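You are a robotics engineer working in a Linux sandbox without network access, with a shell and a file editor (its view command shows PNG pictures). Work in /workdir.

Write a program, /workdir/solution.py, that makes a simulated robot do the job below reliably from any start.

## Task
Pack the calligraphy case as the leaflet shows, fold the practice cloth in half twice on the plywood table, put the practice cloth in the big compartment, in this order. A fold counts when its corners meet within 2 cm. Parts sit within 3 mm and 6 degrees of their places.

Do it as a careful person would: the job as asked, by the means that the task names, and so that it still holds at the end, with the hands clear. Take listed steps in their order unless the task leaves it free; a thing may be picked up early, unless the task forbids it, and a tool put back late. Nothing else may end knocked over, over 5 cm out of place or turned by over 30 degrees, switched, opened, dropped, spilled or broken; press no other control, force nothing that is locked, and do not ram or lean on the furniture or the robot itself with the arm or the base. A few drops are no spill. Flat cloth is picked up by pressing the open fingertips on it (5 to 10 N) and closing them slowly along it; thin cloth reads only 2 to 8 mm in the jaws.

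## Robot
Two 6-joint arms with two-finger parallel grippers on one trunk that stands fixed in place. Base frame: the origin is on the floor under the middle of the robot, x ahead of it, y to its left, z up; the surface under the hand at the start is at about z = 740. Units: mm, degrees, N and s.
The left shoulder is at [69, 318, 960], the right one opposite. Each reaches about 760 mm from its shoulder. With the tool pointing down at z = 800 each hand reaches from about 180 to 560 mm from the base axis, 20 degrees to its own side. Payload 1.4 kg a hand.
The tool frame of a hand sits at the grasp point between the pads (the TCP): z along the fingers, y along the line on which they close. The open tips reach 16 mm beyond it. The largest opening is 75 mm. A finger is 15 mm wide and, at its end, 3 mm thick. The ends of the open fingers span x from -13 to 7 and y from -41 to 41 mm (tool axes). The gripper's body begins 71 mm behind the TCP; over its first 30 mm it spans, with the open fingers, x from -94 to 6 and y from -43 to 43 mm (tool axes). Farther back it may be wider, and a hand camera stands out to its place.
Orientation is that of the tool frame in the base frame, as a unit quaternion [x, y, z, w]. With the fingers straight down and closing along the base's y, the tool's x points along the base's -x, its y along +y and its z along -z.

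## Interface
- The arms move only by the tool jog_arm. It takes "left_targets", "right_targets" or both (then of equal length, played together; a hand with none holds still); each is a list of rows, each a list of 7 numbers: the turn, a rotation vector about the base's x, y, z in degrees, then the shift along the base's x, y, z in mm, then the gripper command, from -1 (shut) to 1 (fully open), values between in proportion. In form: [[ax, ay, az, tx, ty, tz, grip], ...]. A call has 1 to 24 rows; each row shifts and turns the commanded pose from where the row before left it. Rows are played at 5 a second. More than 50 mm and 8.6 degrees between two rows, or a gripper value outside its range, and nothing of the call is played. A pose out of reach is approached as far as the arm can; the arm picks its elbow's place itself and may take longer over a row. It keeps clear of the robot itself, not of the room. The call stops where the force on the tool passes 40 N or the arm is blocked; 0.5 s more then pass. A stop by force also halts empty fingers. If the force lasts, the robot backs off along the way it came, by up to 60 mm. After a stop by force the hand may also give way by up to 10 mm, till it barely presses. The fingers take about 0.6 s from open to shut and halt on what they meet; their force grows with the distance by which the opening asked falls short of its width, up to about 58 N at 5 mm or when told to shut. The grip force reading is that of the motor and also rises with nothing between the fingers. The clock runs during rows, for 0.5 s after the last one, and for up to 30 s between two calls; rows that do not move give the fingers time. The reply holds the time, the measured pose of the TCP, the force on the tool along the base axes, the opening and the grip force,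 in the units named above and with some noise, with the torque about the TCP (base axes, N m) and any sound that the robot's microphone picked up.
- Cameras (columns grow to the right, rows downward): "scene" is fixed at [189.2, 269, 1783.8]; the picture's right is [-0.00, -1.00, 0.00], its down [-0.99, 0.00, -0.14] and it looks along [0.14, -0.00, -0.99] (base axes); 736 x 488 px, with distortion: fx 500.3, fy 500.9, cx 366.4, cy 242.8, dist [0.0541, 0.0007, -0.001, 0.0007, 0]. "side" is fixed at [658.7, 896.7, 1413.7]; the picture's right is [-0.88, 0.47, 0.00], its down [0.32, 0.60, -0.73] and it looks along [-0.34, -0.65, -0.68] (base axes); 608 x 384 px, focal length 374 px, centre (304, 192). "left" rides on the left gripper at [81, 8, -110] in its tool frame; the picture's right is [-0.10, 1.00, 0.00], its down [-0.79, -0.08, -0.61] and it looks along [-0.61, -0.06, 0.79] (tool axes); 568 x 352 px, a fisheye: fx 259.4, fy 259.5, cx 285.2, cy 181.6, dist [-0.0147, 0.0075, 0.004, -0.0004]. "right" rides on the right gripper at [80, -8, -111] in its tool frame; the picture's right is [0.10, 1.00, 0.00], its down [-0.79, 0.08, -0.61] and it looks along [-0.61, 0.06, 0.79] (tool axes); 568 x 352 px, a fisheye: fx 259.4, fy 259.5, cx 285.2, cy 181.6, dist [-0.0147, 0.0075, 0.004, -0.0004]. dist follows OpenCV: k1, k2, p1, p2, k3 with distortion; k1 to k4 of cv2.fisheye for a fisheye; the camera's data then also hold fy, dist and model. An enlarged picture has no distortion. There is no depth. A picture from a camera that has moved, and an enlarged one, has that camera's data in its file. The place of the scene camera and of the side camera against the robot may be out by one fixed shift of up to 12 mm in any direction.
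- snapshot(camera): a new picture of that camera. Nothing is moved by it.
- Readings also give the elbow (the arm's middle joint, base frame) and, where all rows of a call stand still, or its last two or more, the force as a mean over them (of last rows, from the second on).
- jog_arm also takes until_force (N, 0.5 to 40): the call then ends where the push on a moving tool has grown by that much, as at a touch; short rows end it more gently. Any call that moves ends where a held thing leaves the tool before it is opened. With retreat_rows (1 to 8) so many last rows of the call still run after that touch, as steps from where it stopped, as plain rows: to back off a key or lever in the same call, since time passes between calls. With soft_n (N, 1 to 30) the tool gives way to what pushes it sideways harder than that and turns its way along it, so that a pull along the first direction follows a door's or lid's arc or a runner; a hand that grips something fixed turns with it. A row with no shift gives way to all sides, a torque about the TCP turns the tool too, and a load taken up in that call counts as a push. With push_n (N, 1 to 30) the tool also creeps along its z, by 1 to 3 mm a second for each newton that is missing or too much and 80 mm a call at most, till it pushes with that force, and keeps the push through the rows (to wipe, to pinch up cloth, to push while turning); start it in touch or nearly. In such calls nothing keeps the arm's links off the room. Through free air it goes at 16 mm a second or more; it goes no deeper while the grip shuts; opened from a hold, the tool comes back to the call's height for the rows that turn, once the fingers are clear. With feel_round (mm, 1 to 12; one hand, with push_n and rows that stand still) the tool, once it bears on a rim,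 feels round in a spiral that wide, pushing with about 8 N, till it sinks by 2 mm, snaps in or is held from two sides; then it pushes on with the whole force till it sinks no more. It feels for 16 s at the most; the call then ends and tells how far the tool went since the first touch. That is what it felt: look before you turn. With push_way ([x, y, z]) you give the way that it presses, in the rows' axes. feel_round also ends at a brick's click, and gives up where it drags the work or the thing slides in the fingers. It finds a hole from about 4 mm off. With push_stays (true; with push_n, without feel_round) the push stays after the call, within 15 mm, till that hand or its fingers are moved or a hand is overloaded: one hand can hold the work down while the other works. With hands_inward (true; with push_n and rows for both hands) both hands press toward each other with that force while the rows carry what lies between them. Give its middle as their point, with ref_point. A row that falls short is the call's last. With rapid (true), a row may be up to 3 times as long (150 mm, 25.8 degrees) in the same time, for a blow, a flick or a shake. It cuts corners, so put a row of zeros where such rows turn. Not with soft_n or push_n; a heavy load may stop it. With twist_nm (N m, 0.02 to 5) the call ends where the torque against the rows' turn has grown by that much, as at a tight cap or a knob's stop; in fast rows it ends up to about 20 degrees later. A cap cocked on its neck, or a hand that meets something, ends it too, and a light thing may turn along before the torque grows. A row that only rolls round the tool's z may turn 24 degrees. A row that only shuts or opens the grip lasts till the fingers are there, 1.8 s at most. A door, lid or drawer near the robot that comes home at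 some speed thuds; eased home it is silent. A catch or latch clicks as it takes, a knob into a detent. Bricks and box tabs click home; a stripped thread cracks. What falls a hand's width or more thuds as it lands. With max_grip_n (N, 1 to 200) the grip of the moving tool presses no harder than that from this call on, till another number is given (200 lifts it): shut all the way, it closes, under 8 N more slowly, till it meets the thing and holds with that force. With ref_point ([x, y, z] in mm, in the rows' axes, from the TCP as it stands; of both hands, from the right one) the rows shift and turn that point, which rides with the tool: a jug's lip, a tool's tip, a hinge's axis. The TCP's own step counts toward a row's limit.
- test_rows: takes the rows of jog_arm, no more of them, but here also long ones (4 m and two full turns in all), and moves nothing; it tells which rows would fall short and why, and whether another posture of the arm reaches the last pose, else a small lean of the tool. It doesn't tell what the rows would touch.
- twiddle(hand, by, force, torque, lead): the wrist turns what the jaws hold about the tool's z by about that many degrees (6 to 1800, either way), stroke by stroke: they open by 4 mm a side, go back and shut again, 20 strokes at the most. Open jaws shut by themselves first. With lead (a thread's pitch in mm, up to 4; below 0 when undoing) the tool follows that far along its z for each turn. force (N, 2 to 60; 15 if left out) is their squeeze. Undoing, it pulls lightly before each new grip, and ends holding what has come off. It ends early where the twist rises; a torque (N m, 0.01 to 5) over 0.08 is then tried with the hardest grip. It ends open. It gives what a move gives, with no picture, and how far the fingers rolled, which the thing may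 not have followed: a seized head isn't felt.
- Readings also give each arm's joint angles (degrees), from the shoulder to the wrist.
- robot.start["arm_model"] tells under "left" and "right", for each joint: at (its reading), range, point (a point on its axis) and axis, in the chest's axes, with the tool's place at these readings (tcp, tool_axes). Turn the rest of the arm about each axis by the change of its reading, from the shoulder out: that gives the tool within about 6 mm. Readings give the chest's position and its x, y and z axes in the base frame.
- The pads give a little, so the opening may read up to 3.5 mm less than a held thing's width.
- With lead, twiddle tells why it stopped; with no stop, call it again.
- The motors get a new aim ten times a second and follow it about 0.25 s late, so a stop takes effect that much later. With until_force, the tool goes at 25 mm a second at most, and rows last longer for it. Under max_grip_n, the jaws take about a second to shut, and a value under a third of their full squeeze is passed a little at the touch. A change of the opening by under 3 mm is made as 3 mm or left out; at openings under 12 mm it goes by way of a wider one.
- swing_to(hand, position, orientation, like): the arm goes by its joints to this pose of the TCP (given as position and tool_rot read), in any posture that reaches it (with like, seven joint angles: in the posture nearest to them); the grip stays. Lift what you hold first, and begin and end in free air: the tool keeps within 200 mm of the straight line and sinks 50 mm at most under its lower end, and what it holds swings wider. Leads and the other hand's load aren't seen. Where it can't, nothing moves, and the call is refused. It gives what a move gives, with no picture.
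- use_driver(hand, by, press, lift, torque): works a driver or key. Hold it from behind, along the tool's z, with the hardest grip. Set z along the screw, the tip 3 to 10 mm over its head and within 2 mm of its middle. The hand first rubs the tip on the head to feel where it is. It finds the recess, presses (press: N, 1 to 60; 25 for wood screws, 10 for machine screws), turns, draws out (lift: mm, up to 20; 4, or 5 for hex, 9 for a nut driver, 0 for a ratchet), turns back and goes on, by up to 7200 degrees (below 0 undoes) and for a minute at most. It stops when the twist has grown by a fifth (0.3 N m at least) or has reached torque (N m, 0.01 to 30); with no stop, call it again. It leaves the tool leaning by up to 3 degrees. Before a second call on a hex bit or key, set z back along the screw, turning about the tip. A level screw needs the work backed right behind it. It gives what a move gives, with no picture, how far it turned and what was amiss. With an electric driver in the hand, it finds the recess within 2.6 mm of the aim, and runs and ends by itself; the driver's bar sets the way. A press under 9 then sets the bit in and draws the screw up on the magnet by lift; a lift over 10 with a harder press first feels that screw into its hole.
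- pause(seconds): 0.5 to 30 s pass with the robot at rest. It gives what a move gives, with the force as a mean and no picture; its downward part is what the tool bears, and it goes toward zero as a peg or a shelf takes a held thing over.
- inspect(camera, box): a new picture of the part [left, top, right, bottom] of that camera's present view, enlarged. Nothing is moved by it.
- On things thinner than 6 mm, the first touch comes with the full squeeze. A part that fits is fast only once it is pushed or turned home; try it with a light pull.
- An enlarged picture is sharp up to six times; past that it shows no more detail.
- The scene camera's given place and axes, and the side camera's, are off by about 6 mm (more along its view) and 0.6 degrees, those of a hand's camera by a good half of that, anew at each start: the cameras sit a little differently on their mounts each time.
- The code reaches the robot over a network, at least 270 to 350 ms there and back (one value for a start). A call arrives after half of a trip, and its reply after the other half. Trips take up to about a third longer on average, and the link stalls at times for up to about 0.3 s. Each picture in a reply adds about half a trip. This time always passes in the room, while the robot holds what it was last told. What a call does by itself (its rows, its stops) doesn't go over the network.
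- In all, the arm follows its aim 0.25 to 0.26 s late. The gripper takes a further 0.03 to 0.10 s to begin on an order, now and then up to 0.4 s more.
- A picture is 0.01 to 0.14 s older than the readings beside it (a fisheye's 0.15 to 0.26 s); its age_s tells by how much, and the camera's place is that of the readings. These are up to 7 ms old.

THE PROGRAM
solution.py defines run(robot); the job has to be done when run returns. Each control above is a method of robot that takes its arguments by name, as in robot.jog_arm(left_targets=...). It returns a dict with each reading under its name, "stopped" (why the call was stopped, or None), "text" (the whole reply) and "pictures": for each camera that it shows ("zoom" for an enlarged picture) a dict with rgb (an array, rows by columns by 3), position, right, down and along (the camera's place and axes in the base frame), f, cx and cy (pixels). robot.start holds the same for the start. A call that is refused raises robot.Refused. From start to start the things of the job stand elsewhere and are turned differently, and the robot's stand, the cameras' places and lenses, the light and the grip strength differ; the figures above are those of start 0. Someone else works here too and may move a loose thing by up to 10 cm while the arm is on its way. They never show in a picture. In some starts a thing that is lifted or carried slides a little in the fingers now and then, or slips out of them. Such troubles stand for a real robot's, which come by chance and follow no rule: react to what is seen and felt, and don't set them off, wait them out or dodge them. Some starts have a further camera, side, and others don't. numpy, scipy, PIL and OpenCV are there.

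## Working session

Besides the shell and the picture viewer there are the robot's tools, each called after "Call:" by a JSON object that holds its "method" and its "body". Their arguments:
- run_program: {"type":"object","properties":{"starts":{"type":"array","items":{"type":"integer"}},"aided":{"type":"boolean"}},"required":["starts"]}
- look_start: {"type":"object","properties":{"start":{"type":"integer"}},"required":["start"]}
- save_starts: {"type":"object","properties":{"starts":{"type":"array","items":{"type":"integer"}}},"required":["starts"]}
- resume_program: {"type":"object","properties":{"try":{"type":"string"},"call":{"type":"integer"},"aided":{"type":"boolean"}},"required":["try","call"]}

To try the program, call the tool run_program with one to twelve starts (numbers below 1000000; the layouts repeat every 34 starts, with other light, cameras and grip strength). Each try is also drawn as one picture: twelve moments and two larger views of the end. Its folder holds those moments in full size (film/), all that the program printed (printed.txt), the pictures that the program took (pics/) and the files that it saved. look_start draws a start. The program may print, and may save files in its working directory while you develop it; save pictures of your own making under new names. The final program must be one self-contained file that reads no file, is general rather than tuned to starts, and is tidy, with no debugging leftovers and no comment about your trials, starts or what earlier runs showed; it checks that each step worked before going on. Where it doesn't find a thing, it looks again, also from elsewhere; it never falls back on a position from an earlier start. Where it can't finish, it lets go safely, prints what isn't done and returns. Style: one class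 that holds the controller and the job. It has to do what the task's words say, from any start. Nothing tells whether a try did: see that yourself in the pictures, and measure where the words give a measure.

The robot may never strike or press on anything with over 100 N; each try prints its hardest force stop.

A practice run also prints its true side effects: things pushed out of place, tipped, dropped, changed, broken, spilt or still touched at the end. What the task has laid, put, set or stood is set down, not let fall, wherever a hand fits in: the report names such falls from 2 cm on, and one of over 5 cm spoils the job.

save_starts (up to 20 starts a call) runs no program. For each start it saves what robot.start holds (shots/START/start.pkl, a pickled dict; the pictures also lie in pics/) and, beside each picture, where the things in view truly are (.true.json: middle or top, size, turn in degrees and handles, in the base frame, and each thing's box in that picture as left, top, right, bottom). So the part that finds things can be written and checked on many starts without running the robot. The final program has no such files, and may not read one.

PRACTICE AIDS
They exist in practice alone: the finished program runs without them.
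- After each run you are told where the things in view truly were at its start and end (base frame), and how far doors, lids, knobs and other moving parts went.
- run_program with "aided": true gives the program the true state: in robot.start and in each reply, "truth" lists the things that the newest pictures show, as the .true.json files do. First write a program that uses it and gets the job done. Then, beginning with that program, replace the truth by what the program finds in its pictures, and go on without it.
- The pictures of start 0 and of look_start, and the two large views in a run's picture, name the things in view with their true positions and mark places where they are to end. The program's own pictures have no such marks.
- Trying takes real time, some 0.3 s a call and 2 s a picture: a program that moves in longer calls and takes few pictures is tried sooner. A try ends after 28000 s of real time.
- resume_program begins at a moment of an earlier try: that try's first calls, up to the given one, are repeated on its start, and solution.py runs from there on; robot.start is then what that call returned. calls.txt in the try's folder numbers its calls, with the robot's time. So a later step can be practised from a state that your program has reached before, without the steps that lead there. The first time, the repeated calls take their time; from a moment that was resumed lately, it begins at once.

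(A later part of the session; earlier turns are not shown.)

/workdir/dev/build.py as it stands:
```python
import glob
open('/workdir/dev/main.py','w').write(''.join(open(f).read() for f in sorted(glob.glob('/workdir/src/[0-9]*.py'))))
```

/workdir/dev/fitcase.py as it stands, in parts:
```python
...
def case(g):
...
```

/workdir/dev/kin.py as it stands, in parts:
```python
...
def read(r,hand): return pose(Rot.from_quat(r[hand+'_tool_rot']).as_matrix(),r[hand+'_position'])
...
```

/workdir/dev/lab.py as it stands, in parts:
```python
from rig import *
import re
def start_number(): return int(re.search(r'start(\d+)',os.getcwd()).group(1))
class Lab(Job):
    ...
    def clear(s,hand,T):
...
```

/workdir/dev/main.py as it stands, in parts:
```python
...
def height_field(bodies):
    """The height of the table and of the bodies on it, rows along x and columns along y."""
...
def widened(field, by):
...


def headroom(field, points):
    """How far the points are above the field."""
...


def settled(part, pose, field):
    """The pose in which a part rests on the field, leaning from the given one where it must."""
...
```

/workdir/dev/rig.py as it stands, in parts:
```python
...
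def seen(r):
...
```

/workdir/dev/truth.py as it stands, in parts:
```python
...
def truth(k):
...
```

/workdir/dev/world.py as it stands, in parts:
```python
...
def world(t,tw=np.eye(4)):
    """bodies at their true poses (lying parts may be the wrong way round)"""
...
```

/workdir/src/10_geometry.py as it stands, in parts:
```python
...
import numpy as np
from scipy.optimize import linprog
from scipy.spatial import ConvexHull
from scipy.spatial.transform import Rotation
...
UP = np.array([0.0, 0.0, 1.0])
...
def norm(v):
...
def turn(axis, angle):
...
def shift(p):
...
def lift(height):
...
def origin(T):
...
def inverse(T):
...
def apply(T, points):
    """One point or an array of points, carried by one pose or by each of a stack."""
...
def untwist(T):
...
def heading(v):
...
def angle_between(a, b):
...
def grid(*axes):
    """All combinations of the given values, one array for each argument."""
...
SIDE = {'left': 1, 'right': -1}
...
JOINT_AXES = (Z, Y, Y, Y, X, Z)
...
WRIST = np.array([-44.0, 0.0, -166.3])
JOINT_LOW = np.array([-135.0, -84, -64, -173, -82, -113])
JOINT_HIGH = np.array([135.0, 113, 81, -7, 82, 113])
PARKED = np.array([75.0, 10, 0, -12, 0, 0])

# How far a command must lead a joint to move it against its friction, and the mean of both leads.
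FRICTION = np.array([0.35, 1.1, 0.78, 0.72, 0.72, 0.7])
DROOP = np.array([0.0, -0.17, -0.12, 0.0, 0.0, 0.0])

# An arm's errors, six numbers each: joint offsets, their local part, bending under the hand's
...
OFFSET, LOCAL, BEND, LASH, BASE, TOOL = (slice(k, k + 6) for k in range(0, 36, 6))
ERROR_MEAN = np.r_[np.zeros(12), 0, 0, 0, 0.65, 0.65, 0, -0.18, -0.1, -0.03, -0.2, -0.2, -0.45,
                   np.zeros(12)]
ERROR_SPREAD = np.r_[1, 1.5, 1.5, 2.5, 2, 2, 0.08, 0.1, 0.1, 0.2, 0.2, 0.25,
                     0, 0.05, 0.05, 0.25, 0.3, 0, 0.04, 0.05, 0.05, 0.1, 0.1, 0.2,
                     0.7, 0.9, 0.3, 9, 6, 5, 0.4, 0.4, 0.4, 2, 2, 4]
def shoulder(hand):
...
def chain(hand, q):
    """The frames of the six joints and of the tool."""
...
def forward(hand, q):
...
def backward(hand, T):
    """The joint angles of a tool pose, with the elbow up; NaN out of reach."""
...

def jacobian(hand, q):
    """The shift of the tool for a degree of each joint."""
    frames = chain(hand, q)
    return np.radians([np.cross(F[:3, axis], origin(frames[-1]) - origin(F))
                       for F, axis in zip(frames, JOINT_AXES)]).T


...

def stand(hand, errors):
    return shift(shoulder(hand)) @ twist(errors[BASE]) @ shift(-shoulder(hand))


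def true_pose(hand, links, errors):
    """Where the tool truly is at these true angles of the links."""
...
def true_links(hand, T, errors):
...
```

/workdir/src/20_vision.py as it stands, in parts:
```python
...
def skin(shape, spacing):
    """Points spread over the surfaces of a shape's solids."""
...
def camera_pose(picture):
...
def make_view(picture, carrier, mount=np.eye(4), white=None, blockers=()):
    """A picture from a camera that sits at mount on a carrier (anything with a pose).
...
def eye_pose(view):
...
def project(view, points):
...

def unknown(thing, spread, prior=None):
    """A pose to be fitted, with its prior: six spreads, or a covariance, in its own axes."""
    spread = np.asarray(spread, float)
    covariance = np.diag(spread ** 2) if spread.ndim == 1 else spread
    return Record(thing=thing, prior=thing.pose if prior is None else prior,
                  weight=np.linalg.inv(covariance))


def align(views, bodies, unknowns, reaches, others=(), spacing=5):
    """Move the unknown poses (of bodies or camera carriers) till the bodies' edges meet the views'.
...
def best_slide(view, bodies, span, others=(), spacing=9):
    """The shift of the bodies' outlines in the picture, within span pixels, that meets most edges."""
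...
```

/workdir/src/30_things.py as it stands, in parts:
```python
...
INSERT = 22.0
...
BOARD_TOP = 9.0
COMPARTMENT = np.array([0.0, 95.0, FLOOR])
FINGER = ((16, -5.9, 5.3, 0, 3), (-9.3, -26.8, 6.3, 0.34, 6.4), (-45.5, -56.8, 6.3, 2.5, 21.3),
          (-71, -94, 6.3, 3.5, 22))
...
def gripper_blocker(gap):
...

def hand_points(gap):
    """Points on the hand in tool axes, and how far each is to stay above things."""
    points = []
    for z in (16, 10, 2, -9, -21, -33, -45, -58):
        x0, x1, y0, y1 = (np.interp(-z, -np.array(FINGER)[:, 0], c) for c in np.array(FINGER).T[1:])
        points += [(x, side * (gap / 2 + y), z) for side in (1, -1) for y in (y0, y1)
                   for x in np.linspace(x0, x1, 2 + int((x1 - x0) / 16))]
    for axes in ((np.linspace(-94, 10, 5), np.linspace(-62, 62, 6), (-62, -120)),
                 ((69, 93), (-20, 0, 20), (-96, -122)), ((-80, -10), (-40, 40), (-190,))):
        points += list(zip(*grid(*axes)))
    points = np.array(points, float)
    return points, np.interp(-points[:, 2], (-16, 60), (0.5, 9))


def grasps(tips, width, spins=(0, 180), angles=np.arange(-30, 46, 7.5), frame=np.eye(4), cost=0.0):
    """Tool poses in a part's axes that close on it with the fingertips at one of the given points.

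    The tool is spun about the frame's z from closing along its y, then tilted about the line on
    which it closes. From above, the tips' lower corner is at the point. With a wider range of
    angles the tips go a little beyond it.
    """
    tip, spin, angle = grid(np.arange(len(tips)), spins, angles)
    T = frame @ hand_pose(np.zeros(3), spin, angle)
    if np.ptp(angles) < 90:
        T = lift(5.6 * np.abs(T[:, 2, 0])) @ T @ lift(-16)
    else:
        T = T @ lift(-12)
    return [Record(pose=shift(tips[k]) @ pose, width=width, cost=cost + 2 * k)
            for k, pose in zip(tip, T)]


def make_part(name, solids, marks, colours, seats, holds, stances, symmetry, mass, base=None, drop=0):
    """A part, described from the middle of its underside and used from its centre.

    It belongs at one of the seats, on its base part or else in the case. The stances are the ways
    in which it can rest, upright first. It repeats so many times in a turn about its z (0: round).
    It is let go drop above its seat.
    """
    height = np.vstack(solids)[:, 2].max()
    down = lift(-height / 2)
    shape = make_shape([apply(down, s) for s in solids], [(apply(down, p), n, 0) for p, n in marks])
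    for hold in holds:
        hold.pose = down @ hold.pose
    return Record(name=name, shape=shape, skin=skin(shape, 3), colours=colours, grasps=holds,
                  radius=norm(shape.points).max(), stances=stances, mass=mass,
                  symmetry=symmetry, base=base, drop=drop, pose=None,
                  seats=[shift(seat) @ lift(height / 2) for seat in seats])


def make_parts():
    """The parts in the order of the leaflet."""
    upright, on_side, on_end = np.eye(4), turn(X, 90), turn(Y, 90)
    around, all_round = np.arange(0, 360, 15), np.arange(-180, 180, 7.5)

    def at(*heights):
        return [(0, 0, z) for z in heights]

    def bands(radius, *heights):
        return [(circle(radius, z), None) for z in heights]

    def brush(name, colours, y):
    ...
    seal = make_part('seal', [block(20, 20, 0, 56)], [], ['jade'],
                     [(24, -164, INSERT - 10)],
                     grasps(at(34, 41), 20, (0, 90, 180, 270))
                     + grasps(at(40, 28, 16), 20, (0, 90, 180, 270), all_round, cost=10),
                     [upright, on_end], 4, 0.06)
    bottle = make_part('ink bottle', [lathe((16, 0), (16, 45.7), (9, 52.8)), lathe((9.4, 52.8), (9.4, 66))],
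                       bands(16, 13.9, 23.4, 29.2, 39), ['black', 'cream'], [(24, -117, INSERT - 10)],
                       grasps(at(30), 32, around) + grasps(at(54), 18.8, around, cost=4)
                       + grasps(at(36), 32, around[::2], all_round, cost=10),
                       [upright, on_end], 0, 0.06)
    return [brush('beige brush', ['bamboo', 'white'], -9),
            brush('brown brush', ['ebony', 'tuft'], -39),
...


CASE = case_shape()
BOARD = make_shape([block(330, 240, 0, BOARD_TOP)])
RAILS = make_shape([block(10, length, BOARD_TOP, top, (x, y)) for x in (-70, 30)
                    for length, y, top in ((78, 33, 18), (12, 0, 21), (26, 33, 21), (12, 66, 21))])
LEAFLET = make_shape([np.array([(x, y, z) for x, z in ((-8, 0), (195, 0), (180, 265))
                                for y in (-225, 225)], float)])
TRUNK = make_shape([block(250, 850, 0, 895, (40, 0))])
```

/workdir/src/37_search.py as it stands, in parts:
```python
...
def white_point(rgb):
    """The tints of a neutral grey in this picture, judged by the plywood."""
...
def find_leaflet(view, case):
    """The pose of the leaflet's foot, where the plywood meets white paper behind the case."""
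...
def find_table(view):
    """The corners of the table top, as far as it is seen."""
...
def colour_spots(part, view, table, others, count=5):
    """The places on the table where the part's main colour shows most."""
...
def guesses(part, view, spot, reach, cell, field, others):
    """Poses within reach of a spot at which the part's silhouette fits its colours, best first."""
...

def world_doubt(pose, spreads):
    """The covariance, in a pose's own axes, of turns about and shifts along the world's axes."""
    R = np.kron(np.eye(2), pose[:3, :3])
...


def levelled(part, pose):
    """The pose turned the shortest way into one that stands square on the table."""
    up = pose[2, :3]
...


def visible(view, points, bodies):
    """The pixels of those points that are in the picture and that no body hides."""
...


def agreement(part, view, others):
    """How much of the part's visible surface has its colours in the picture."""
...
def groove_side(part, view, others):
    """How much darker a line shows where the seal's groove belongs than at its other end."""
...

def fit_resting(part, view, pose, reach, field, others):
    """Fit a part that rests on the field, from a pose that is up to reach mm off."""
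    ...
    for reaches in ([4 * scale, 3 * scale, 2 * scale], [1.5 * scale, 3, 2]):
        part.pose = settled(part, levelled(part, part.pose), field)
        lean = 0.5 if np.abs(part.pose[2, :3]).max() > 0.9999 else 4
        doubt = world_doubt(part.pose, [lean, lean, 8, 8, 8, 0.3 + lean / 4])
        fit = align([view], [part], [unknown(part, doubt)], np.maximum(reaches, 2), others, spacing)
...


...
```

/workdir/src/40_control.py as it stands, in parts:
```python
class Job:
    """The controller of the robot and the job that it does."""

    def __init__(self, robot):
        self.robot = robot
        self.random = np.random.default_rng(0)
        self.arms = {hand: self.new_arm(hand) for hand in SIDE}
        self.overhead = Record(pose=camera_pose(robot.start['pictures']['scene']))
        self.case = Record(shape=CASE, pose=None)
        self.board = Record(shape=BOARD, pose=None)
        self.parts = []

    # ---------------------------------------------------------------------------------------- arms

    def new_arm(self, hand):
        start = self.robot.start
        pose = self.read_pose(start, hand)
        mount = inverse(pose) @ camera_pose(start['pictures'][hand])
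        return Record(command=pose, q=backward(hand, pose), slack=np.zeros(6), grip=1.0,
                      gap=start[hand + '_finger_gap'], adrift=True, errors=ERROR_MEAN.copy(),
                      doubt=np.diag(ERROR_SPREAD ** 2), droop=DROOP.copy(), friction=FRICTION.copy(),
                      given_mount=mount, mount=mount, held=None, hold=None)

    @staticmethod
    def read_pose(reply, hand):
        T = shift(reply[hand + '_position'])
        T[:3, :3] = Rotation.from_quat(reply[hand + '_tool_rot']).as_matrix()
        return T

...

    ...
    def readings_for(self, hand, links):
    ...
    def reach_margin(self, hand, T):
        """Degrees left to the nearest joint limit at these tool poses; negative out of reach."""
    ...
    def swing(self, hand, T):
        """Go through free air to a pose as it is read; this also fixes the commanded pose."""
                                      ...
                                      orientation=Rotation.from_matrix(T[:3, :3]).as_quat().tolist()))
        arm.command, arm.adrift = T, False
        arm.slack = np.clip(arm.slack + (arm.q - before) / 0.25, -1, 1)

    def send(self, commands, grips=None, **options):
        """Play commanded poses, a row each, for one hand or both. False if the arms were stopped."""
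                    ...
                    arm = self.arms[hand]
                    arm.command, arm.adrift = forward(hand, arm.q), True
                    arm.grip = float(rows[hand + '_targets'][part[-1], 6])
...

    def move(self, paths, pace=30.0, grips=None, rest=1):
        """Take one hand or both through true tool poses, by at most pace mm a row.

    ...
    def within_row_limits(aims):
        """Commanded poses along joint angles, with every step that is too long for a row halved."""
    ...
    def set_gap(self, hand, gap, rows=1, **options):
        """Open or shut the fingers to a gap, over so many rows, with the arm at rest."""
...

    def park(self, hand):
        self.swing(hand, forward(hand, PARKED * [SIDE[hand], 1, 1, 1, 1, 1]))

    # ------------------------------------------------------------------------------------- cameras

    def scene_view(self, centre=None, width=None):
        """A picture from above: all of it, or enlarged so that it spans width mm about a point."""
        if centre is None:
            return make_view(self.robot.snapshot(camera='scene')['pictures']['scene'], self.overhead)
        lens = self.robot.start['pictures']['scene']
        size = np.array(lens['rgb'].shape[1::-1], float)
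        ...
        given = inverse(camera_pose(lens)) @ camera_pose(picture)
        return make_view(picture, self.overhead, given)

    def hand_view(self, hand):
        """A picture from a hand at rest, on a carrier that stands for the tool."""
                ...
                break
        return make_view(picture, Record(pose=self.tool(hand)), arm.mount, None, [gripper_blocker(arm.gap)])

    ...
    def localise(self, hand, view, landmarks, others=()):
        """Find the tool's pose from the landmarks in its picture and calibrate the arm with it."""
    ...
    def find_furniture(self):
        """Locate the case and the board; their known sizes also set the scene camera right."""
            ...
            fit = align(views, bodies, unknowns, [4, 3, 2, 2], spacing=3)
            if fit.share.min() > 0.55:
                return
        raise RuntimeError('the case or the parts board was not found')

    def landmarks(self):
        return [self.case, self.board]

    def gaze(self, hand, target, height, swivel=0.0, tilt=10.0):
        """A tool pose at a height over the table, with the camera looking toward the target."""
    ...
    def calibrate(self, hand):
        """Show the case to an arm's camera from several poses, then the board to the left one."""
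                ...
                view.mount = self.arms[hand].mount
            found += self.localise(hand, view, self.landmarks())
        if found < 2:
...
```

```bash
cd /workdir && python - <<'EOF'
s=open('src/10_geometry.py').read()
s=s.replace("from scipy.optimize import linprog\n","")
s=s.replace('''# How far a command must lead a joint to move it against its friction, and the mean of both leads.
FRICTION = np.array([0.35, 1.1, 0.78, 0.72, 0.72, 0.7])
DROOP = np.array([0.0, -0.17, -0.12, 0.0, 0.0, 0.0])
''','''# How far a command must lead a joint to move it against its friction, backward and forward, and
# the stiffness of the joints in N m a radian.
LEADS = np.array([[-0.35, -1.27, -0.9, -0.72, -0.72, -0.7], [0.35, 0.93, 0.66, 0.72, 0.72, 0.7]])
STIFFNESS = np.array([80.0, 80, 80, 10, 10, 10])
''')
old=s[s.index("def jacobian("):s.index("def stand(")]
s=s.replace(old,'''def levers(hand, q, point):
    """How far a point in tool axes rises for a radian of each joint."""
    frames = chain(hand, q)
    point = apply(frames[-1], point)
    return np.stack([np.cross(F[..., :3, axis], point - origin(F))[..., 2]
                     for F, axis in zip(frames, JOINT_AXES)], -1)


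def joint_errors(hand, q, errors):
    """What the links' true angles differ from the readings by, backlash aside."""
    return errors[OFFSET] + errors[LOCAL] - errors[BEND] * levers(hand, q, WRIST + 75 * UP) / 100


''')
open('src/10_geometry.py','w').write(s)

s=open('src/20_vision.py').read()
s=s.replace('''def unknown(thing''','''def doubt_about(pose, frame, spreads):
    """The covariance, in a pose's own axes, of turns about and shifts along the axes of a frame."""
    T = inverse(pose) @ frame
    carry = np.kron(np.eye(2), T[:3, :3])
    carry[3:, :3] = np.radians(np.cross(origin(T), T[:3, :3].T).T)
    return carry @ np.diag(np.square(spreads)) @ carry.T


def unknown(thing''')
open('src/20_vision.py','w').write(s)

s=open('src/30_things.py').read()
old=s[s.index("def hand_points("):s.index("def grasps(")]
s=s.replace(old,'''def hand_points(gap, opening=0.0):
    """Points on the hand in tool axes, as it opens from a gap, and how far each stays off things."""
    points = []
    for z in (16, 10, 2, -9, -21, -33, -45, -58):
        x0, x1, y0, y1 = (np.interp(-z, -np.array(FINGER)[:, 0], c) for c in np.array(FINGER).T[1:])
        points += [(x, side * (gap / 2 + y), z) for side in (1, -1)
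                   for y in np.linspace(y0 + 1, y1 + opening / 2, 2 + (opening > 14))
                   for x in np.linspace(x0, x1, 2 + int((x1 - x0) / 16))]
    for axes in ((np.linspace(-94, 10, 5), np.linspace(-62, 62, 6), (-64, -120)),
                 ((69, 93), (-20, 0, 20), (-96, -122)), ((-80, -10), (-40, 40), (-190,))):
        points += list(zip(*grid(*axes)))
    points = np.array(points, float)
    return points, np.interp(-points[:, 2], (-16, 60), (0.3, 7))


''')
s=s.replace("[(apply(down, p), n, 0) for p, n in marks]","[(apply(down, p), n, n is UP) for p, n in marks]")
s=s.replace("np.arange(0, 360, 15), np.arange(-180","np.arange(0, 360, 30), np.arange(-180").replace("around[::2], all_round","around[::3], all_round")
s=s.replace("((-8, 0), (195, 0), (180, 265))\n                                for y in (-225, 225)]","((-5, 0), (195, 0), (185, 265))\n                                for y in (-216, 216)]")
open('src/30_things.py','w').write(s)

s=open('src/37_search.py').read()
old=s[s.index("def world_doubt("):s.index("def visible(")]
s=s.replace(old,'''def squared(pose, way, axis=None):
    """The pose turned the shortest way till one of its axes, or the given one, points that way."""
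    axes = np.hstack([pose[:3, :3], -pose[:3, :3]]).T
    axis = axes[(axes @ way).argmax()] if axis is None else axis
    turned = pose.copy()
    turned[:3, :3] = Rotation.align_vectors([way], [axis])[0].as_matrix() @ pose[:3, :3]
    return turned


''')
s=s.replace("levelled(part, pose)","squared(pose, UP)").replace("levelled(part, part.pose)","squared(part.pose, UP)")
s=s.replace("world_doubt(part.pose, [","doubt_about(part.pose, shift(origin(part.pose)), [")
open('src/37_search.py','w').write(s)

s=open('src/40_control.py').read()
old=s[s.index("class Job:"):s.index("    @staticmethod\n    def read_pose")]
s=s.replace(old,'''class Job:
    """The controller of the robot and the job that it does."""

    def __init__(self, robot):
        self.robot = robot
        self.random = np.random.default_rng(0)
        self.arms = {hand: self.new_arm(hand) for hand in SIDE}
        self.overhead = Record(pose=camera_pose(robot.start['pictures']['scene']))
        self.whites = {}
        self.case, self.board, self.rails, self.leaflet = (
            Record(shape=shape, pose=None) for shape in (CASE, BOARD, RAILS, LEAFLET))
        self.trunk = Record(shape=TRUNK, pose=np.eye(4))
        self.table = None
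        self.parts = make_parts()

    # ---------------------------------------------------------------------------------------- arms

    def new_arm(self, hand):
        start = self.robot.start
        pose = self.read_pose(start, hand)
        mount = inverse(pose) @ camera_pose(start['pictures'][hand])
        return Record(command=pose, q=backward(hand, pose), slack=np.zeros(6), grip=1.0,
                      gap=start[hand + '_finger_gap'], errors=ERROR_MEAN.copy(),
                      doubt=np.diag(ERROR_SPREAD ** 2), leads=LEADS.copy(), given_mount=mount,
                      mount=mount, held=None, hold=None)

''')
s=s.replace("arm.command, arm.adrift = T, False","arm.command = T").replace("arm.command, arm.adrift = forward(hand, arm.q), True","arm.command = forward(hand, arm.q)")
old=s[s.index("    def move(self"):s.index("    @staticmethod\n    def within_row_limits")]
s=s.replace(old,'''    def move(self, paths, pace=30.0, grips=None, learn=False):
        """Take one hand or both through true tool poses, by at most pace mm a row.

        Each joint's command leads it by its friction and by what the load makes it sag, so that it
        arrives where it should. Slow moves through free air can teach the leads.
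        """
        ways, counts = {}, 1
        for hand, path in paths.items():
            way = true_links(hand, np.reshape(path, (-1, 4, 4)), self.arms[hand].errors)
            if np.isnan(way).any():
                raise RuntimeError(f'a pose is out of the {hand} arm\\'s reach')
            ways[hand] = way = np.vstack([self.links(hand), way])
            poses = forward(hand, way)
            steps = untwist(inverse(poses[:-1]) @ poses[1:])
            need = np.max([norm(steps[:, 3:]), 5 * norm(steps[:, :3]),
                           4 * np.abs(np.diff(way, axis=0)).max(1)], 0)
            counts = np.maximum(counts, np.ceil(need / pace).astype(int))
        aims = {}
        for hand, way in ways.items():
            arm = self.arms[hand]
            links = np.vstack([np.linspace(a, b, n + 1)[1:] for a, b, n in zip(way, way[1:], counts)])
            legs = np.diff(way, axis=0)
            senses = np.sign(legs) * (np.abs(legs) > 0.04)
            offsets = []
            for sense in senses:
                arm.slack = np.where(sense == 0, arm.slack, sense)
                lead = (arm.leads[0] * (1 - sense) + arm.leads[1] * (1 + sense)) / 2
                offsets.append(lead - arm.errors[LASH] * arm.slack)
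            aim = self.readings_for(hand, links) + np.repeat(offsets, counts, 0)
            if arm.held:
                torque = arm.held.mass * 9.81 * levers(hand, links, origin(arm.hold)) / 1000
                aim += np.degrees(torque / STIFFNESS)
            aim = np.clip(aim, JOINT_LOW + 0.3, JOINT_HIGH - 0.3)
            aims[hand] = np.vstack([backward(hand, arm.command), aim, aim[-1]])
        done = self.send(self.within_row_limits(aims), grips)
        for hand, way in ways.items():
            leg, short = way[-1] - way[-2], np.clip(way[-1] - self.links(hand), -1, 1)
            if done and learn:
                self.arms[hand].leads += 0.6 * short * np.array([leg < -0.5, leg > 0.5])
        return done

''')
old=s[s.index("    def park(self"):s.index("    # ------------------------------------------------------------------------------------- cameras")]
s=s.replace(old,'''    def bodies(self, but=None):
        """The things whose places are known."""
        things = [self.case, self.board, self.rails, *self.parts]
        return [thing for thing in things if thing.pose is not None and thing is not but]

    def obstacles(self, but=None):
        return widened(height_field([*self.bodies(but), self.leaflet, self.trunk]), 2)

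    def raised(self, hand, T, height):
        """The pose that much higher, and tilted outward or inward where the arm needs that."""
        bearing = turn(Z, heading(origin(T) - shoulder(hand)))
        leans = np.array(sorted(range(-30, 61, 2), key=abs))
        tilted = (shift(origin(T) + height * UP) @ bearing @ turn(Y, -leans) @ inverse(bearing)
                  @ shift(-origin(T)) @ T)
        return tilted[np.minimum(self.reach_margin(hand, tilted), 2.5).argmax()]

    def travel(self, hand, T, gap=None):
        """Go to a pose by the lowest way that keeps the hand and its load clear of everything."""
        arm, here = self.arms[hand], self.tool(hand)
        field = self.obstacles(arm.held)
        points = hand_points(arm.gap, 75 - arm.gap)[0]
        if arm.held:
            points = np.vstack([points, apply(arm.hold, arm.held.skin[::5])])
        lowest = min(here[2, 3], T[2, 3])
        for level in lowest + np.arange(0, 200, 10):
            ends = [self.raised(hand, E, level - E[2, 3]) if level > E[2, 3] else E for E in (here, T)]
            way = np.linspace(*true_links(hand, np.array(ends), arm.errors), 30)
            if headroom(field, apply(true_pose(hand, way, arm.errors), points)).min() > 16:
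                break
        grips = None if gap is None else {hand: min(gap / 37.5 - 1, 1)}
        return self.move({hand: [*ends, T]}, 24 if arm.held else 36, grips)

    def park(self, hand, bearing=PARKED[0]):
        """Take an arm out of the way, to its own side."""
        q = np.r_[SIDE[hand] * bearing, PARKED[1:]]
        arm = self.arms[hand]
        if np.abs(arm.q - q)[1:4].max() > 8 or SIDE[hand] * arm.q[0] < bearing - 8:
            self.travel(hand, true_pose(hand, q, arm.errors))

''')
s=s.replace('''            return make_view(self.robot.snapshot(camera='scene')['pictures']['scene'], self.overhead)
''','''            picture = self.robot.snapshot(camera='scene')['pictures']['scene']
            return make_view(picture, self.overhead, white=self.white('scene', picture))
''')
s=s.replace("return make_view(picture, self.overhead, given)","return make_view(picture, self.overhead, given, self.whites['scene'])")
s=s.replace("        return make_view(picture, Record(pose=self.tool(hand)), arm.mount, None, [gripper_blocker(arm.gap)])","""        return make_view(picture, Record(pose=self.tool(hand)), arm.mount, self.white(hand, picture),
                         [gripper_blocker(arm.gap)])""")
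s=s.replace('''    def scene_view(self''','''    def white(self, camera, picture):
        if camera not in self.whites:
            self.whites[camera] = white_point(picture['rgb'])
        return self.whites[camera]

    def scene_view(self''')
s=s.replace('''            if fit.share.min() > 0.55:
                return
''','''            if fit.share.min() > 0.55:
                self.rails.pose = self.board.pose
                self.leaflet.pose = find_leaflet(whole, self.case)
                self.table = find_table(whole)
                return whole
''')
s=s.replace("found += self.localise(hand, view, self.landmarks())","found += self.localise(hand, view, self.landmarks(), self.bodies())")
open('src/40_control.py','w').write(s)
EOF
cat > src/50_find.py <<'EOF'

    def prepare(self):
        for hand in SIDE:
            self.swing(hand, forward(hand, PARKED * [SIDE[hand], 1, 1, 1, 1, 1]))
        self.survey()
        for hand in ('right', 'left'):
            self.calibrate(hand)
            self.park(hand, 20)

    # ------------------------------------------------------------------------------- finding parts

    def look(self, hand):
        """A picture from a hand, set right by the case and the board, and whether those were seen."""
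        arm, view = self.arms[hand], self.hand_view(hand)
        if arm.held:
            arm.held.pose = self.tool(hand) @ arm.hold
        view.placed = self.localise(hand, view, self.landmarks(), self.bodies())
        if arm.held:
            arm.held.pose = self.tool(hand) @ arm.hold
        return view

    def search(self, part, view, enlarge):
        """Seek a part all over the table in a picture; its pose is None if it is not there."""
        others = self.bodies(part)
        field, blanked = height_field(others), [*others, self.leaflet]
        ranked = sorted((guesses(part, view, spot, part.radius, 3, field, blanked)[0]
                         for spot in colour_spots(part, view, self.table, blanked)),
                        key=lambda guess: -guess.score)
        best, tried = Record(merit=0.7, pose=None), []
        for guess in ranked:
            spot = origin(guess.pose)
            if guess.score > 0.15 and best.merit < 1 and all(norm(spot - old) > 15 for old in tried):
                tried.append(spot)
                close = self.scene_view(spot, 240 + 1.5 * part.radius) if enlarge else view
                best = max(best, recognise(part, close, spot, 12, field, others), key=lambda f: f.merit)
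        part.pose = best.pose

    def survey(self):
        """Find the furniture and the loose parts from above."""
        for hand in SIDE:
            if self.table is not None:
                self.park(hand)
        before = self.case.pose
        whole = self.find_furniture()
        loose = [part for part in self.parts
                 if not part.packed and all(part is not arm.held for arm in self.arms.values())]
        for part in self.parts:
            if part.packed:
                part.pose = self.case.pose @ inverse(before) @ part.pose
        for part in loose:
            part.pose = None
        for part in loose:
            self.search(part, whole, True)

    def seek(self, part):
        """Look for a lost part from above, then through the hands' cameras."""
        self.survey()
        spots = [('left', self.board, (0, 0, 0)), ('right', self.case, (0, -60, 0)),
                 ('left', self.board, (0, -260, 0)), ('right', self.case, (0, 180, 0)),
                 ('left', self.board, (-120, 100, 0)), ('left', self.board, (160, 60, 0))]
        for hand, body, spot in spots:
            if part.pose is None:
                self.take_turn(hand)
                self.travel(hand, self.gaze(hand, apply(body.pose, spot), 170, tilt=-5), 75)
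                self.search(part, self.look(hand), False)
        if part.pose is None:
            raise RuntimeError(f'the {part.name} was not found')

    def inspect_part(self, hand, part):
        """Measure a resting part from close by. False, and no pose, if it is not about there."""
        view, others = self.look(hand), self.bodies(part)
        fit = recognise(part, view, origin(part.pose), 15, height_field(others), others, part.pose)
        if fit.merit < 0.6:
            part.pose = None
        return view
EOF
cat > src/60_parts.py <<'EOF'

    # -------------------------------------------------------------------------------- planning moves

    def seats(self, part):
        """Every pose in which the part would be packed."""
        base = self.case.pose if part.base is None else squared(part.base.pose, UP)
        packed = [other for other in self.parts if other.packed and other.name == part.name]
        spins = turn(Z, np.arange(0, 360, 360 / (part.symmetry or 12)))
        return np.array([base @ seat @ spin for seat in part.seats for spin in spins
                         if all(norm(origin(base @ seat) - origin(o.pose)) > 20
                                for o in packed if o is not part)])

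    def misfit(self, part, pose):
        """The seat nearest to a pose, how far the pose is beside it at most, and how far above."""
        seats = self.seats(part)
        if not part.symmetry:
            seats = seats[:1] @ turn(Z, heading((inverse(seats[0]) @ pose)[:3, 0]))
        points = part.shape.points[part.shape.points[:, 2] < 12 - part.height / 2 + 0.1]
        off = apply(pose, points) - apply(seats, points)
        k = norm(off).max(1).argmin()
        return Record(seat=seats[k], beside=norm(off[k, :, :2]).max(), above=off[k, :, 2].max())

    def stops(self, part, field):
        """Free, level places where the part can be set down on its way, and what each costs."""
        floors = [(self.case.pose @ shift(COMPARTMENT + (x, y, 0)), 0)
                  for x in (-65, 0, 65) for y in (-35, 0, 40)]
        if len(part.stances) > 1:
            floors += [(self.board.pose @ shift((x, y, BOARD_TOP)), 5)
                       for x, y in ((-110, -60), (-20, -60), (70, -60), (110, 40))]
        poses, costs = [], []
        for floor, cost in floors:
            for number, stance in enumerate(part.stances):
                depth = apply(stance, part.shape.points)[:, 2].min()
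                for yaw in range(0, 360, 30):
                    poses.append(floor @ turn(Z, yaw) @ lift(-depth) @ stance)
                    costs.append(cost + 5 * number)
        poses = np.array(poses)
        free = headroom(widened(field, 8), apply(poses, part.skin[::3])).min(1) > -1
        return poses[free], np.array(costs, float)[free]

    def strain(self, hand, poses, holds, field):
        """What each grasp costs on the part at each pose; infinite where it cannot be done."""
        T = poses[:, None] @ np.array([hold.pose for hold in holds])
        widths = np.broadcast_to([hold.width for hold in holds], T.shape[:2])
        tilt = angle_between(T[..., :3, 2], -UP)
        margin, room = np.full(tilt.shape, -1.0), np.full(tilt.shape, -1.0)
        near = tilt < 66
        margin[near] = np.minimum(self.reach_margin(hand, T[near]),
                                  self.reach_margin(hand, lift(HOVER) @ T[near]))
        for width in np.unique(widths):
            points, keep_off = hand_points(width, 10)
            chosen = np.argwhere((margin > 2.5) & (widths == width))
            for i, j in (chunk.T for chunk in np.array_split(chosen, 1 + len(chosen) // 2000)):
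                room[i, j] = (headroom(field, apply(T[i, j], points)) - keep_off).min(1)
        cost = ([hold.cost for hold in holds] + (tilt / 12) ** 2 + np.maximum(0, 10 - margin)
                + 2 * np.maximum(0, 2 - room))
        return np.where(room > 0, cost, np.inf)

    def plan(self, part):
        """The first grasp on the cheapest way to the part's seat, by way of stops where needed."""
        field = self.obstacles(part)
        stops, tolls = self.stops(part, field)
        seats = lift(part.drop) @ self.seats(part)
        poses = np.concatenate([stops, seats, part.pose[None]])
        strains = {hand: self.strain(hand, poses, part.grasps, field) for hand in SIDE}
        strains['left'][len(stops):-1] = np.inf
        to_go = np.r_[np.full(len(stops), np.inf), np.zeros(len(seats))]
        for _ in range(4):
            totals = np.array([strain + (strain[:-1] + to_go[:, None]).min(0)
                               for strain in strains.values()])
            to_go[:len(stops)] = totals[:, :len(stops)].min((0, 2)) + tolls + 25
        choices = totals[:, -1] + [[12 * part.missed.count((hand, id(hold))) for hold in part.grasps]
                                   for hand in SIDE]
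        if np.isinf(choices.min()):
            raise RuntimeError(f'no hand can take the {part.name} where it lies')
        side, k = np.unravel_index(choices.argmin(), choices.shape)
        return Record(hand=list(SIDE)[side], grasp=part.grasps[k], source=part.pose, to_go=to_go,
                      places=inverse(self.case.pose) @ poses[:-1], stops=len(stops))

    def destination(self, part, plan):
        """The best place for the part as the hand now holds it, and whether that is its seat."""
        hold = Record(pose=inverse(self.arms[plan.hand].hold), width=plan.grasp.width, cost=0)
        places, field = self.case.pose @ plan.places, self.obstacles(part)
        for grasp, slack in ((hold, 1.5), (plan.grasp, 0)):
            costs = self.strain(plan.hand, lift(slack) @ places, [grasp], field)[:, 0]
            costs += np.minimum(plan.to_go, 1000)
            if plan.hand == 'left':
                costs[plan.stops:] = np.inf
            if np.isfinite(costs.min()):
                return places[costs.argmin()], costs.argmin() >= plan.stops
        return plan.source, False

    def opening(self, T, width, field):
        """The widest gap, of a few, with which the fingers fit round the part at this tool pose."""
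        for extra in (24, 18, 14):
            points, keep_off = hand_points(width, extra + 2)
            if width + extra <= 75 and (headroom(field, apply(lift(1.5) @ T, points)) > keep_off).all():
                return width + extra
        return width + 10

    # -------------------------------------------------------------------------------- handling parts

    def take_turn(self, hand):
        self.park('left' if hand == 'right' else 'right', 20)

    def run_up(self, hand, T, height):
        """A pose above another, from which every joint has some way to go."""
        errors = self.arms[hand].errors
        links, above = true_links(hand, np.array([T, lift(height) @ T]), errors)
        way = above - links
        way = np.where(way < 0, -1, 1) * np.maximum(np.abs(way), (0.6, 0.6, 0.6, 0.8, 0.8, 1.0))
        return true_pose(hand, links + way, errors)

    def measure_hold(self, hand, view, resting=False):
        """Fit the pose of the held part in the hand. False if it is not seen there."""
        arm = self.arms[hand]
        part, tool = arm.held, self.tool(hand)
        others, expected, fits = self.bodies(part), tool @ arm.hold, []
        for spread, slips in ((0.5, [(0, 0)]), (4, grid((0, 12, -12), (0, 1)))):
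            for pitch, slide in np.reshape(slips, (2, -1)).T:
                part.pose = tool @ turn(Y, pitch) @ arm.hold
                doubt = doubt_about(part.pose, tool, [0.7, 3 * spread, 0.7, spread, 0.4, spread])
                if resting:
                    floor = doubt_about(part.pose, shift(origin(part.pose)), [99, 99, 99, 99, 99, 0.4])
                    doubt = doubt_about(part.pose, tool, [1, 2 + spread, 1.5, 1 + spread, 0.6, 1 + spread])
                    doubt = np.linalg.inv(np.linalg.inv(doubt) + np.linalg.inv(floor))
                if slide:
                    steps = project(view, origin(part.pose) + np.array([tool[:3, 0], 0 * UP]))
                    way = steps[0] - steps[1]
                    slid = best_slide(view, [part], 24, others, 4) @ way / (way @ way)
                    part.pose = shift(slid * tool[:3, 0]) @ part.pose
                reaches = [9, 6, 4, 3, 2] if spread > 1 else [5, 3, 2]
                fit = align([view], [part], [unknown(part, doubt, expected)], reaches, others, 3)
                fits.append(Record(edges=fit.share[0] - 0.06 * len(fits[:1]), pose=part.pose))
            if fits[0].edges > 0.8:
                break
        best = max(fits, key=lambda fit: fit.edges)
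        part.pose = best.pose if best.edges > 0.4 else expected
        arm.hold = inverse(tool) @ part.pose
        return best.edges > 0.4

    def holds(self, hand, width):
        return width - 5 < self.arms[hand].gap < width + 4

    def pick(self, part, plan):
        """Take up a part. False if it was not as planned, and the hand is empty."""
        hand, grasp = plan.hand, plan.grasp
        arm, field = self.arms[hand], self.obstacles(part)
        self.take_turn(hand)
        gap = self.opening(part.pose @ grasp.pose, grasp.width, field)
        if not self.travel(hand, lift(HOVER) @ part.pose @ grasp.pose, max(gap, 45)):
            raise RuntimeError(f'the {hand} arm was stopped on its way')
        self.inspect_part(hand, part)
        if part.pose is None:
            return False
        part.pose = nearest_twin(part, part.pose, plan.source)
        change = untwist(inverse(plan.source) @ part.pose)
        if (norm(change[:3]) > 12 or norm(change[3:]) > 10
                or np.isinf(self.strain(hand, lift(0.7) @ part.pose[None], [grasp], field))):
            return False
        T = part.pose @ grasp.pose
        above = lift(headroom_needed(part, T)) @ T
        grips = {hand: self.opening(T, grasp.width, field) / 37.5 - 1}
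        for _ in range(3):
            self.move({hand: [self.run_up(hand, above, 10), above]}, 6, grips, learn=True)
            if norm(origin(self.tool(hand) - above)[:2]) < 2:
                break
        self.move({hand: T}, 6)
        if self.tool(hand)[2, 3] > T[2, 3] + 1.2:
            self.move({hand: T}, 6)
        if norm(origin(self.tool(hand) - T)) < 5:
            self.set_gap(hand, grasp.width - 1, 3)
            self.set_gap(hand, 0, 2)
        if not self.holds(hand, grasp.width):
            part.missed.append((hand, id(grasp)))
            self.release(hand, gap)
            self.inspect_part(hand, part)
            return False
        hold = inverse(self.tool(hand)) @ part.pose
        hold = squared(hold, np.array([0.0, 1, 0]), hold[:3, :3] @ grasp.pose[:3, 1])
        arm.held, arm.hold = part, shift((0, -apply(hold, origin(grasp.pose))[1], 0)) @ hold
        self.measure_hold(hand, self.look(hand), resting=True)
        return True

    def release(self, hand, gap):
        """Open the fingers to a gap and lift the hand clear."""
        arm = self.arms[hand]
        if arm.held:
            arm.held.pose = self.tool(hand) @ arm.hold
        arm.grip, arm.held = max(arm.grip, (arm.gap - 4) / 37.5 - 1), None
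        self.set_gap(hand, gap, 4)
        here = self.tool(hand)
        self.move({hand: [lift(12) @ here, self.raised(hand, here, HOVER + 10)]}, 10)

    def set_down(self, hand, T):
        """Lower the held part onto a floor, with the tool at this pose."""
        for _ in range(2):
            if not self.move({hand: [self.run_up(hand, lift(7) @ T, 10), lift(7) @ T]}, 7, learn=True):
                return
            if norm(origin(self.tool(hand) - T) - 7 * UP) < 3:
                break
        for depth in (1.5, 3, 5):
            if not self.move({hand: lift(-depth) @ T}, 3) or self.tool(hand)[2, 3] < T[2, 3] + 1:
                return

    def insert(self, hand, part):
        """Line the held part up over its seat and lower it in. False if it did not go in."""
        arm = self.arms[hand]
        over = part.depth + 3
        for attempt in range(6):
            seat = self.misfit(part, part.pose).seat
            T = lift(over) @ seat @ inverse(arm.hold)
            if not self.move({hand: [self.run_up(hand, T, 10), T]}, 5, learn=True):
                return False
            view = self.look(hand)
            if not view.placed or not self.measure_hold(hand, view):
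                return False
            if self.misfit(part, part.pose).beside > (1.5 if part.drop else 0.6) + 0.15 * attempt:
                continue
            if not self.move({hand: lift(part.drop - 2) @ seat @ inverse(arm.hold)}, 3):
                return False
            self.measure_hold(hand, self.look(hand))
            if self.misfit(part, part.pose).above < part.drop + 2.5:
                return True
        return False

    def carry(self, part, plan):
        """Bring the held part to its seat or to a stop on the way, and let go of it there."""
        hand, arm, width = plan.hand, self.arms[plan.hand], plan.grasp.width
        self.move({hand: [lift(8) @ self.tool(hand), self.raised(hand, self.tool(hand), HOVER)]}, 8)
        for _ in range(4):
            if not self.holds(hand, width):
                break
            place, final = self.destination(part, plan)
            hover = self.raised(hand, place @ inverse(arm.hold), HOVER - 10 + final * part.depth)
            if not self.travel(hand, hover):
                continue
            view = self.look(hand)
            if not view.placed:
                self.survey()
                continue
            self.measure_hold(hand, view)
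            if self.reach_margin(hand, place @ inverse(arm.hold)) < 1:
                continue
            if not final:
                self.set_down(hand, place @ inverse(arm.hold))
            elif not self.insert(hand, part):
                plan.to_go[plan.stops:] += 40
                self.move({hand: self.raised(hand, self.tool(hand), 20)}, 8)
                continue
            if self.holds(hand, width):
                self.release(hand, self.opening(self.tool(hand), width, self.obstacles(part)))
                part.pose = self.misfit(part, part.pose).seat if final else part.pose
                self.inspect_part(hand, part)
                return
        if self.holds(hand, width):
            raise RuntimeError(f'the {part.name} could not be set down')
        self.release(hand, 75)
        part.pose = None

    def pack(self, part):
        for _ in range(12):
            if part.pose is None:
                self.seek(part)
            fit = self.misfit(part, part.pose)
            part.packed = fit.beside < 2.8 and fit.above < 2.5
            if part.packed:
                return
            plan = self.plan(part)
            if self.pick(part, plan):
                self.carry(part, plan)
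        raise RuntimeError(f'the {part.name} would not go into its place')
EOF
python - <<'EOF'
s=open('/workdir/src/37_search.py').read()
old=s[s.index("def fit_resting("):]
s=s.replace(old,'''def judged(part, view, fit, others):
    edges, colour = fit.share[0] * min(1, fit.count[0] / 20), agreement(part, view, others)
    return Record(pose=part.pose, edges=edges, colour=colour, merit=edges * (0.4 + colour ** 0.5))


def fit_resting(part, view, pose, reach, field, others):
    """Fit a part that rests on the field, from a pose that is up to reach mm off."""
    scale = view.picture['f'] / norm(origin(pose) - origin(eye_pose(view)))
    spacing = max(2.5, 2 * scale)
    part.pose = settled(part, squared(pose, UP), field)
    steps = project(view, origin(part.pose) + np.diag([1.0, 1, 0]))
    slide = best_slide(view, [part], reach * scale, others, spacing)
    part.pose = shift([*np.linalg.solve((steps[:2] - steps[2]).T, slide), 0]) @ part.pose
    for reaches in ([4 * scale, 3 * scale, 2 * scale], [1.5 * scale, 3, 2]):
        part.pose = settled(part, squared(part.pose, UP), field)
        lean = 0.5 if np.abs(part.pose[2, :3]).max() > 0.9999 else 4
        doubt = doubt_about(part.pose, shift(origin(part.pose)), [lean, lean, 8, 8, 8, 0.3 + lean / 4])
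        fit = align([view], [part], [unknown(part, doubt)], np.maximum(reaches, 2), others, spacing)
    return judged(part, view, fit, others)


def fit_in_place(part, view, pose, others):
    """Fit a part that is about at this pose, whatever it rests on."""
    part.pose = pose
    doubt = doubt_about(pose, shift(origin(pose)), [1.5, 1.5, 2, 1.5, 1.5, 0.7])
    return judged(part, view, align([view], [part], [unknown(part, doubt)], [6, 4, 3, 2], others, 3), others)


def recognise(part, view, spot, reach, field, others, expected=None):
    """The best fit of a part within reach of a spot, where the part is then put."""
    ranked = guesses(part, view, spot, reach, 1.5, field, others)
    starts = []
    for guess in ranked:
        rivals = [other.pose for other in starts if other.stance == guess.stance]
        if guess.score >= ranked[0].score - 0.3 and len(rivals) < 3 and all(
                norm(untwist(inverse(pose) @ guess.pose)[:3]) > 12 for pose in rivals):
            starts.append(guess)
    fits = [fit_resting(part, view, guess.pose, 7, field, others) for guess in starts]
    if expected is not None:
        fits += [fit_resting(part, view, expected, 5, field, others),
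                 fit_in_place(part, view, expected, others)]
        for fit in fits[-2:]:
            fit.merit += 0.04
    best = max(fits, key=lambda fit: fit.merit)
    part.pose = best.pose
    if part.name == 'seal':
        if expected is not None and expected[:3, 2] @ part.pose[:3, 2] < 0:
            part.pose = part.pose @ turn(Y, 180)
        if groove_side(part, view, others) < -0.04:
            part.pose = part.pose @ turn(Y, 180)
    return Record(pose=part.pose, merit=best.merit, fits=fits)


def nearest_twin(part, pose, like):
    """Of the poses in which the part looks the same, the one nearest to another."""
    twins = pose @ turn(Z, np.arange(0, 360, 360 / (part.symmetry or 720)))
    if part.name == 'paperweight':
        twins = np.concatenate([twins, twins @ turn(X, 180)])
    elif 'brush' in part.name:
        twins = pose @ turn(X, np.arange(360))
    return twins[np.einsum('nij,ij->n', twins[:, :3, :3], like[:3, :3]).argmax()]


def headroom_needed(part, T):
    """How far above a grasp the fingertips are clear of the part."""
    tips = apply(T, [(x, y, 16) for x in (-6, 6) for y in (-20, 20)])
    return float(np.clip(apply(part.pose, part.shape.points)[:, 2].max() - tips[:, 2].min() + 3, 8, 22))


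''')
open('/workdir/src/37_search.py','w').write(s)
s=open('/workdir/src/30_things.py').read()
s=s.replace("FINGER = (","HOVER = 35.0\nFINGER = (",1)
old=s[s.index("    return Record(name=name"):s.index("def make_parts")]
s=s.replace(old,'''    return Record(name=name, shape=shape, skin=skin(shape, 3), radius=norm(shape.points).max(),
                  height=height, colours=colours, grasps=holds, stances=stances, symmetry=symmetry,
                  mass=mass, base=base, drop=drop, depth=(11 if base else INSERT) - seats[0][2],
                  seats=[shift(seat) @ lift(height / 2) for seat in seats],
                  pose=None, packed=False, missed=[])


''')
open('/workdir/src/30_things.py','w').write(s)
EOF
python dev/build.py; cd dev; cat > t22.py <<'EOF'
from world import *
import collections
class Fake:
    start=start(0)
def describe(j,p,plan):
    T=p.pose@plan.grasp.pose; arm=j.arms[plan.hand]; arm.hold=inverse(plan.grasp.pose); place,final=j.destination(p,plan); U=place@plan.grasp.pose
    return place,final,f"{plan.hand[0]}{angle_between(T[:3,2],-UP):.0f}>{angle_between(U[:3,2],-UP):.0f}"+('' if final else 'B' if place[1,3]>j.board.pose[1,3]-130 else 'C')
for k in map(int,sys.argv[1:]):
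    j=Job(Fake); W=world(truth(k)); j.case.pose,j.board.pose,j.rails.pose=W.case.pose,W.board.pose,W.board.pose
    pic=start(k)['pictures']['scene']; v=make_view(pic,Record(pose=camera_pose(pic)),white=white_point(pic['rgb'])); j.leaflet.pose=find_leaflet(v,j.case)
    for p,w in zip(j.parts,W.parts): p.pose=w.pose
    out=[]; t0=time.process_time()
    for p in j.parts:
        st=[]
        for _ in range(5):
            try: plan=j.plan(p)
            except RuntimeError: st.append('NONE'); break
            place,final,txt=describe(j,p,plan); st.append(txt); p.pose=place
            if final: break
        p.pose=j.seats(p)[0] if not final else lift(-p.drop)@p.pose; p.packed=True; out.append(' '.join(st))
    print(k,' | '.join(out),round(time.process_time()-t0))
EOF
python t22.py 0 15 16 31 26
```

```text
0 l0>0C r0>0 | l0>0C r0>0 | l0>0C r38>52C r45>45 | l15>15C r0>0 | l30>30C r0>0 | l0>0C r0>0 | l15>15C r0>0 | l0>0C r0>0 | l0>0C r0>0 | l0>0C r0>0 10
15 l0>0C r0>0 | l0>0C r0>0 | l2>8C r0>0 | l6>15C r0>0 | l6>7C r0>0 | l0>0C r0>0 | l0>0C r0>0 | l0>0C r0>0 | NONE | l0>0C r0>0 8
16 l23>23C r8>8 | l23>23C r8>8 | l0>0C r0>0 | l0>0C r8>8 | NONE | l15>15C r0>0 | NONE | l15>15C r0>0 | l8>8C r45>45 | l23>23C r0>0 7
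31 l8>8C r0>0 | l8>8C r0>0 | l0>0C r0>0 | l0>0C r0>0 | NONE | l13>0C r0>0 | NONE | NONE | l0>0C r0>0 | NONE 7
26 l0>0C r0>0 | l0>0C r0>0 | l0>0C r0>0 | l24>15C r0>0 | l7>7C r0>0 | l0>0C r0>0 | l0>0C r0>0 | NONE | l0>0C r0>0 | l37>53C r0>0 9
```

```bash
cd /workdir && python - <<'EOF'
s=open('src/60_parts.py').read()
s=s.replace("""        strains['left'][len(stops):-1] = np.inf
""","""        strains['left'][len(stops):-1] = np.inf
        strains['right'][len(stops):-1] *= [np.inf if hold.cost >= 10 else 2 for hold in part.grasps]
""")
s=s.replace("cost = ([hold.cost for hold in holds] + (tilt","cost = ([hold.cost + 0.1 for hold in holds] + (tilt")
s=s.replace("""            if plan.hand == 'left':
                costs[plan.stops:]""","""            if plan.hand == 'left' or plan.grasp.cost >= 10:
                costs[plan.stops:]""")
open('src/60_parts.py','w').write(s)
s=open('dev/t22.py').read()
s=s.replace("except RuntimeError: st.append('NONE'); break","""except RuntimeError:
                F=j.obstacles(p); T=p.pose@np.array([g.pose for g in p.grasps]); m=np.minimum(j.reach_margin('left',T),j.reach_margin('left',lift(HOVER)@T))
                room=np.array([(headroom(F,apply(t,hand_points(g.width,10)[0]))-hand_points(g.width,10)[1]).min() for t,g in zip(T,p.grasps)])
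                st.append(f'NONE({p.name} at {origin(p.pose).round()} r={norm(origin(p.pose)[:2]-(60,300)):.0f} lean {angle_between(p.pose[:3,2],UP):.0f} margin {m[room>0].max(initial=-99):.0f}/{m.max():.0f} room {room[m>2.5].max(initial=-99):.1f} n={np.isfinite(j.strain("left",p.pose[None],p.grasps,F)).sum()})'); break""")
s=s.replace("print(k,' | '.join(out),round(time.process_time()-t0))","print(k,' | '.join(o for o in out if 'NONE' in o or o.count('>')!=2 or max(map(int,re.findall(r'\\d+',o)))>30),flush=True)").replace("import collections","import re")
open('dev/t22.py','w').write(s)
EOF
python dev/build.py; cd dev; (python t22.py $(seq 0 16) > o1.txt & python t22.py $(seq 17 33) > o2.txt; wait); cat o1.txt o2.txt
```

```text
0 l0>0C r38>52C r45>45
1 r24>15
2 NONE(paperweight at [545. 603. 756.] r=572 lean 10 margin -90/28 room -47.3 n=0)
3 NONE(paperweight at [498. 610. 749.] r=537 lean 0 margin -99/61 room -0.1 n=0) | NONE(ink stone at [238. 375. 758.] r=193 lean 13 margin -99/39 room -78.5 n=0) | NONE(stone cover at [408. 405. 758.] r=363 lean 0 margin 56/56 room 9.4 n=26)
4 
5 l45>45C r0>0
6 
7 
8 l8>8C r38>52C r52>38 | NONE(ink stone at [241. 368. 758.] r=193 lean 15 margin -99/38 room -81.7 n=0) | NONE(stone cover at [409. 389. 758.] r=360 lean 0 margin 56/56 room 9.3 n=22)
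9 
10 l38>38C r0>0
11 
12 NONE(paperweight at [601. 556. 758.] r=599 lean 0 margin -90/20 room -51.0 n=0)
13 l45>45B l45>45C r0>0
14 
15 NONE(seal at [620. 612. 750.] r=641 lean 90 margin -90/19 room -68.0 n=0)
16 NONE(paste pot at [693. 542. 756.] r=678 lean 14 margin -90/-90 room -99.0 n=0) | NONE(pot cover at [648. 467. 764.] r=611 lean 0 margin 31/47 room 17.4 n=4) | l8>8B l45>45C r0>0
17 l8>8B l45>45C r0>0
18 
19 
20 NONE(ink stone at [243. 370. 758.] r=196 lean 16 margin -99/35 room -74.6 n=0) | NONE(stone cover at [354. 341. 754.] r=297 lean 16 margin 48/48 room 5.4 n=41) | l38>38C r0>0
21 NONE(stone cover at [584. 551. 754.] r=581 lean 17 margin -90/-90 room -99.0 n=0)
22 
23 
24 
25 
26 NONE(stone cover at [590. 564. 755.] r=592 lean 13 margin -90/-90 room -99.0 n=0) | l37>53C r0>0
27 
28 l45>45C r0>0
29 NONE(paperweight at [364. 713. 755.] r=513 lean 9 margin -90/19 room -47.5 n=0)
30 
31 NONE(paste pot at [633. 602. 759.] r=648 lean 15 margin -90/-90 room -99.0 n=0) | NONE(pot cover at [598. 517. 764.] r=580 lean 0 margin 61/61 room 17.4 n=11) | NONE(stone cover at [618. 428. 758.] r=572 lean 0 margin -90/-90 room -99.0 n=0) | NONE(ink bottle at [551. 694. 756.] r=630 lean 90 margin -13/28 room -8.0 n=0)
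32 l45>45C r0>0
33 l32>45C r0>0 | l45>45C r0>0
```

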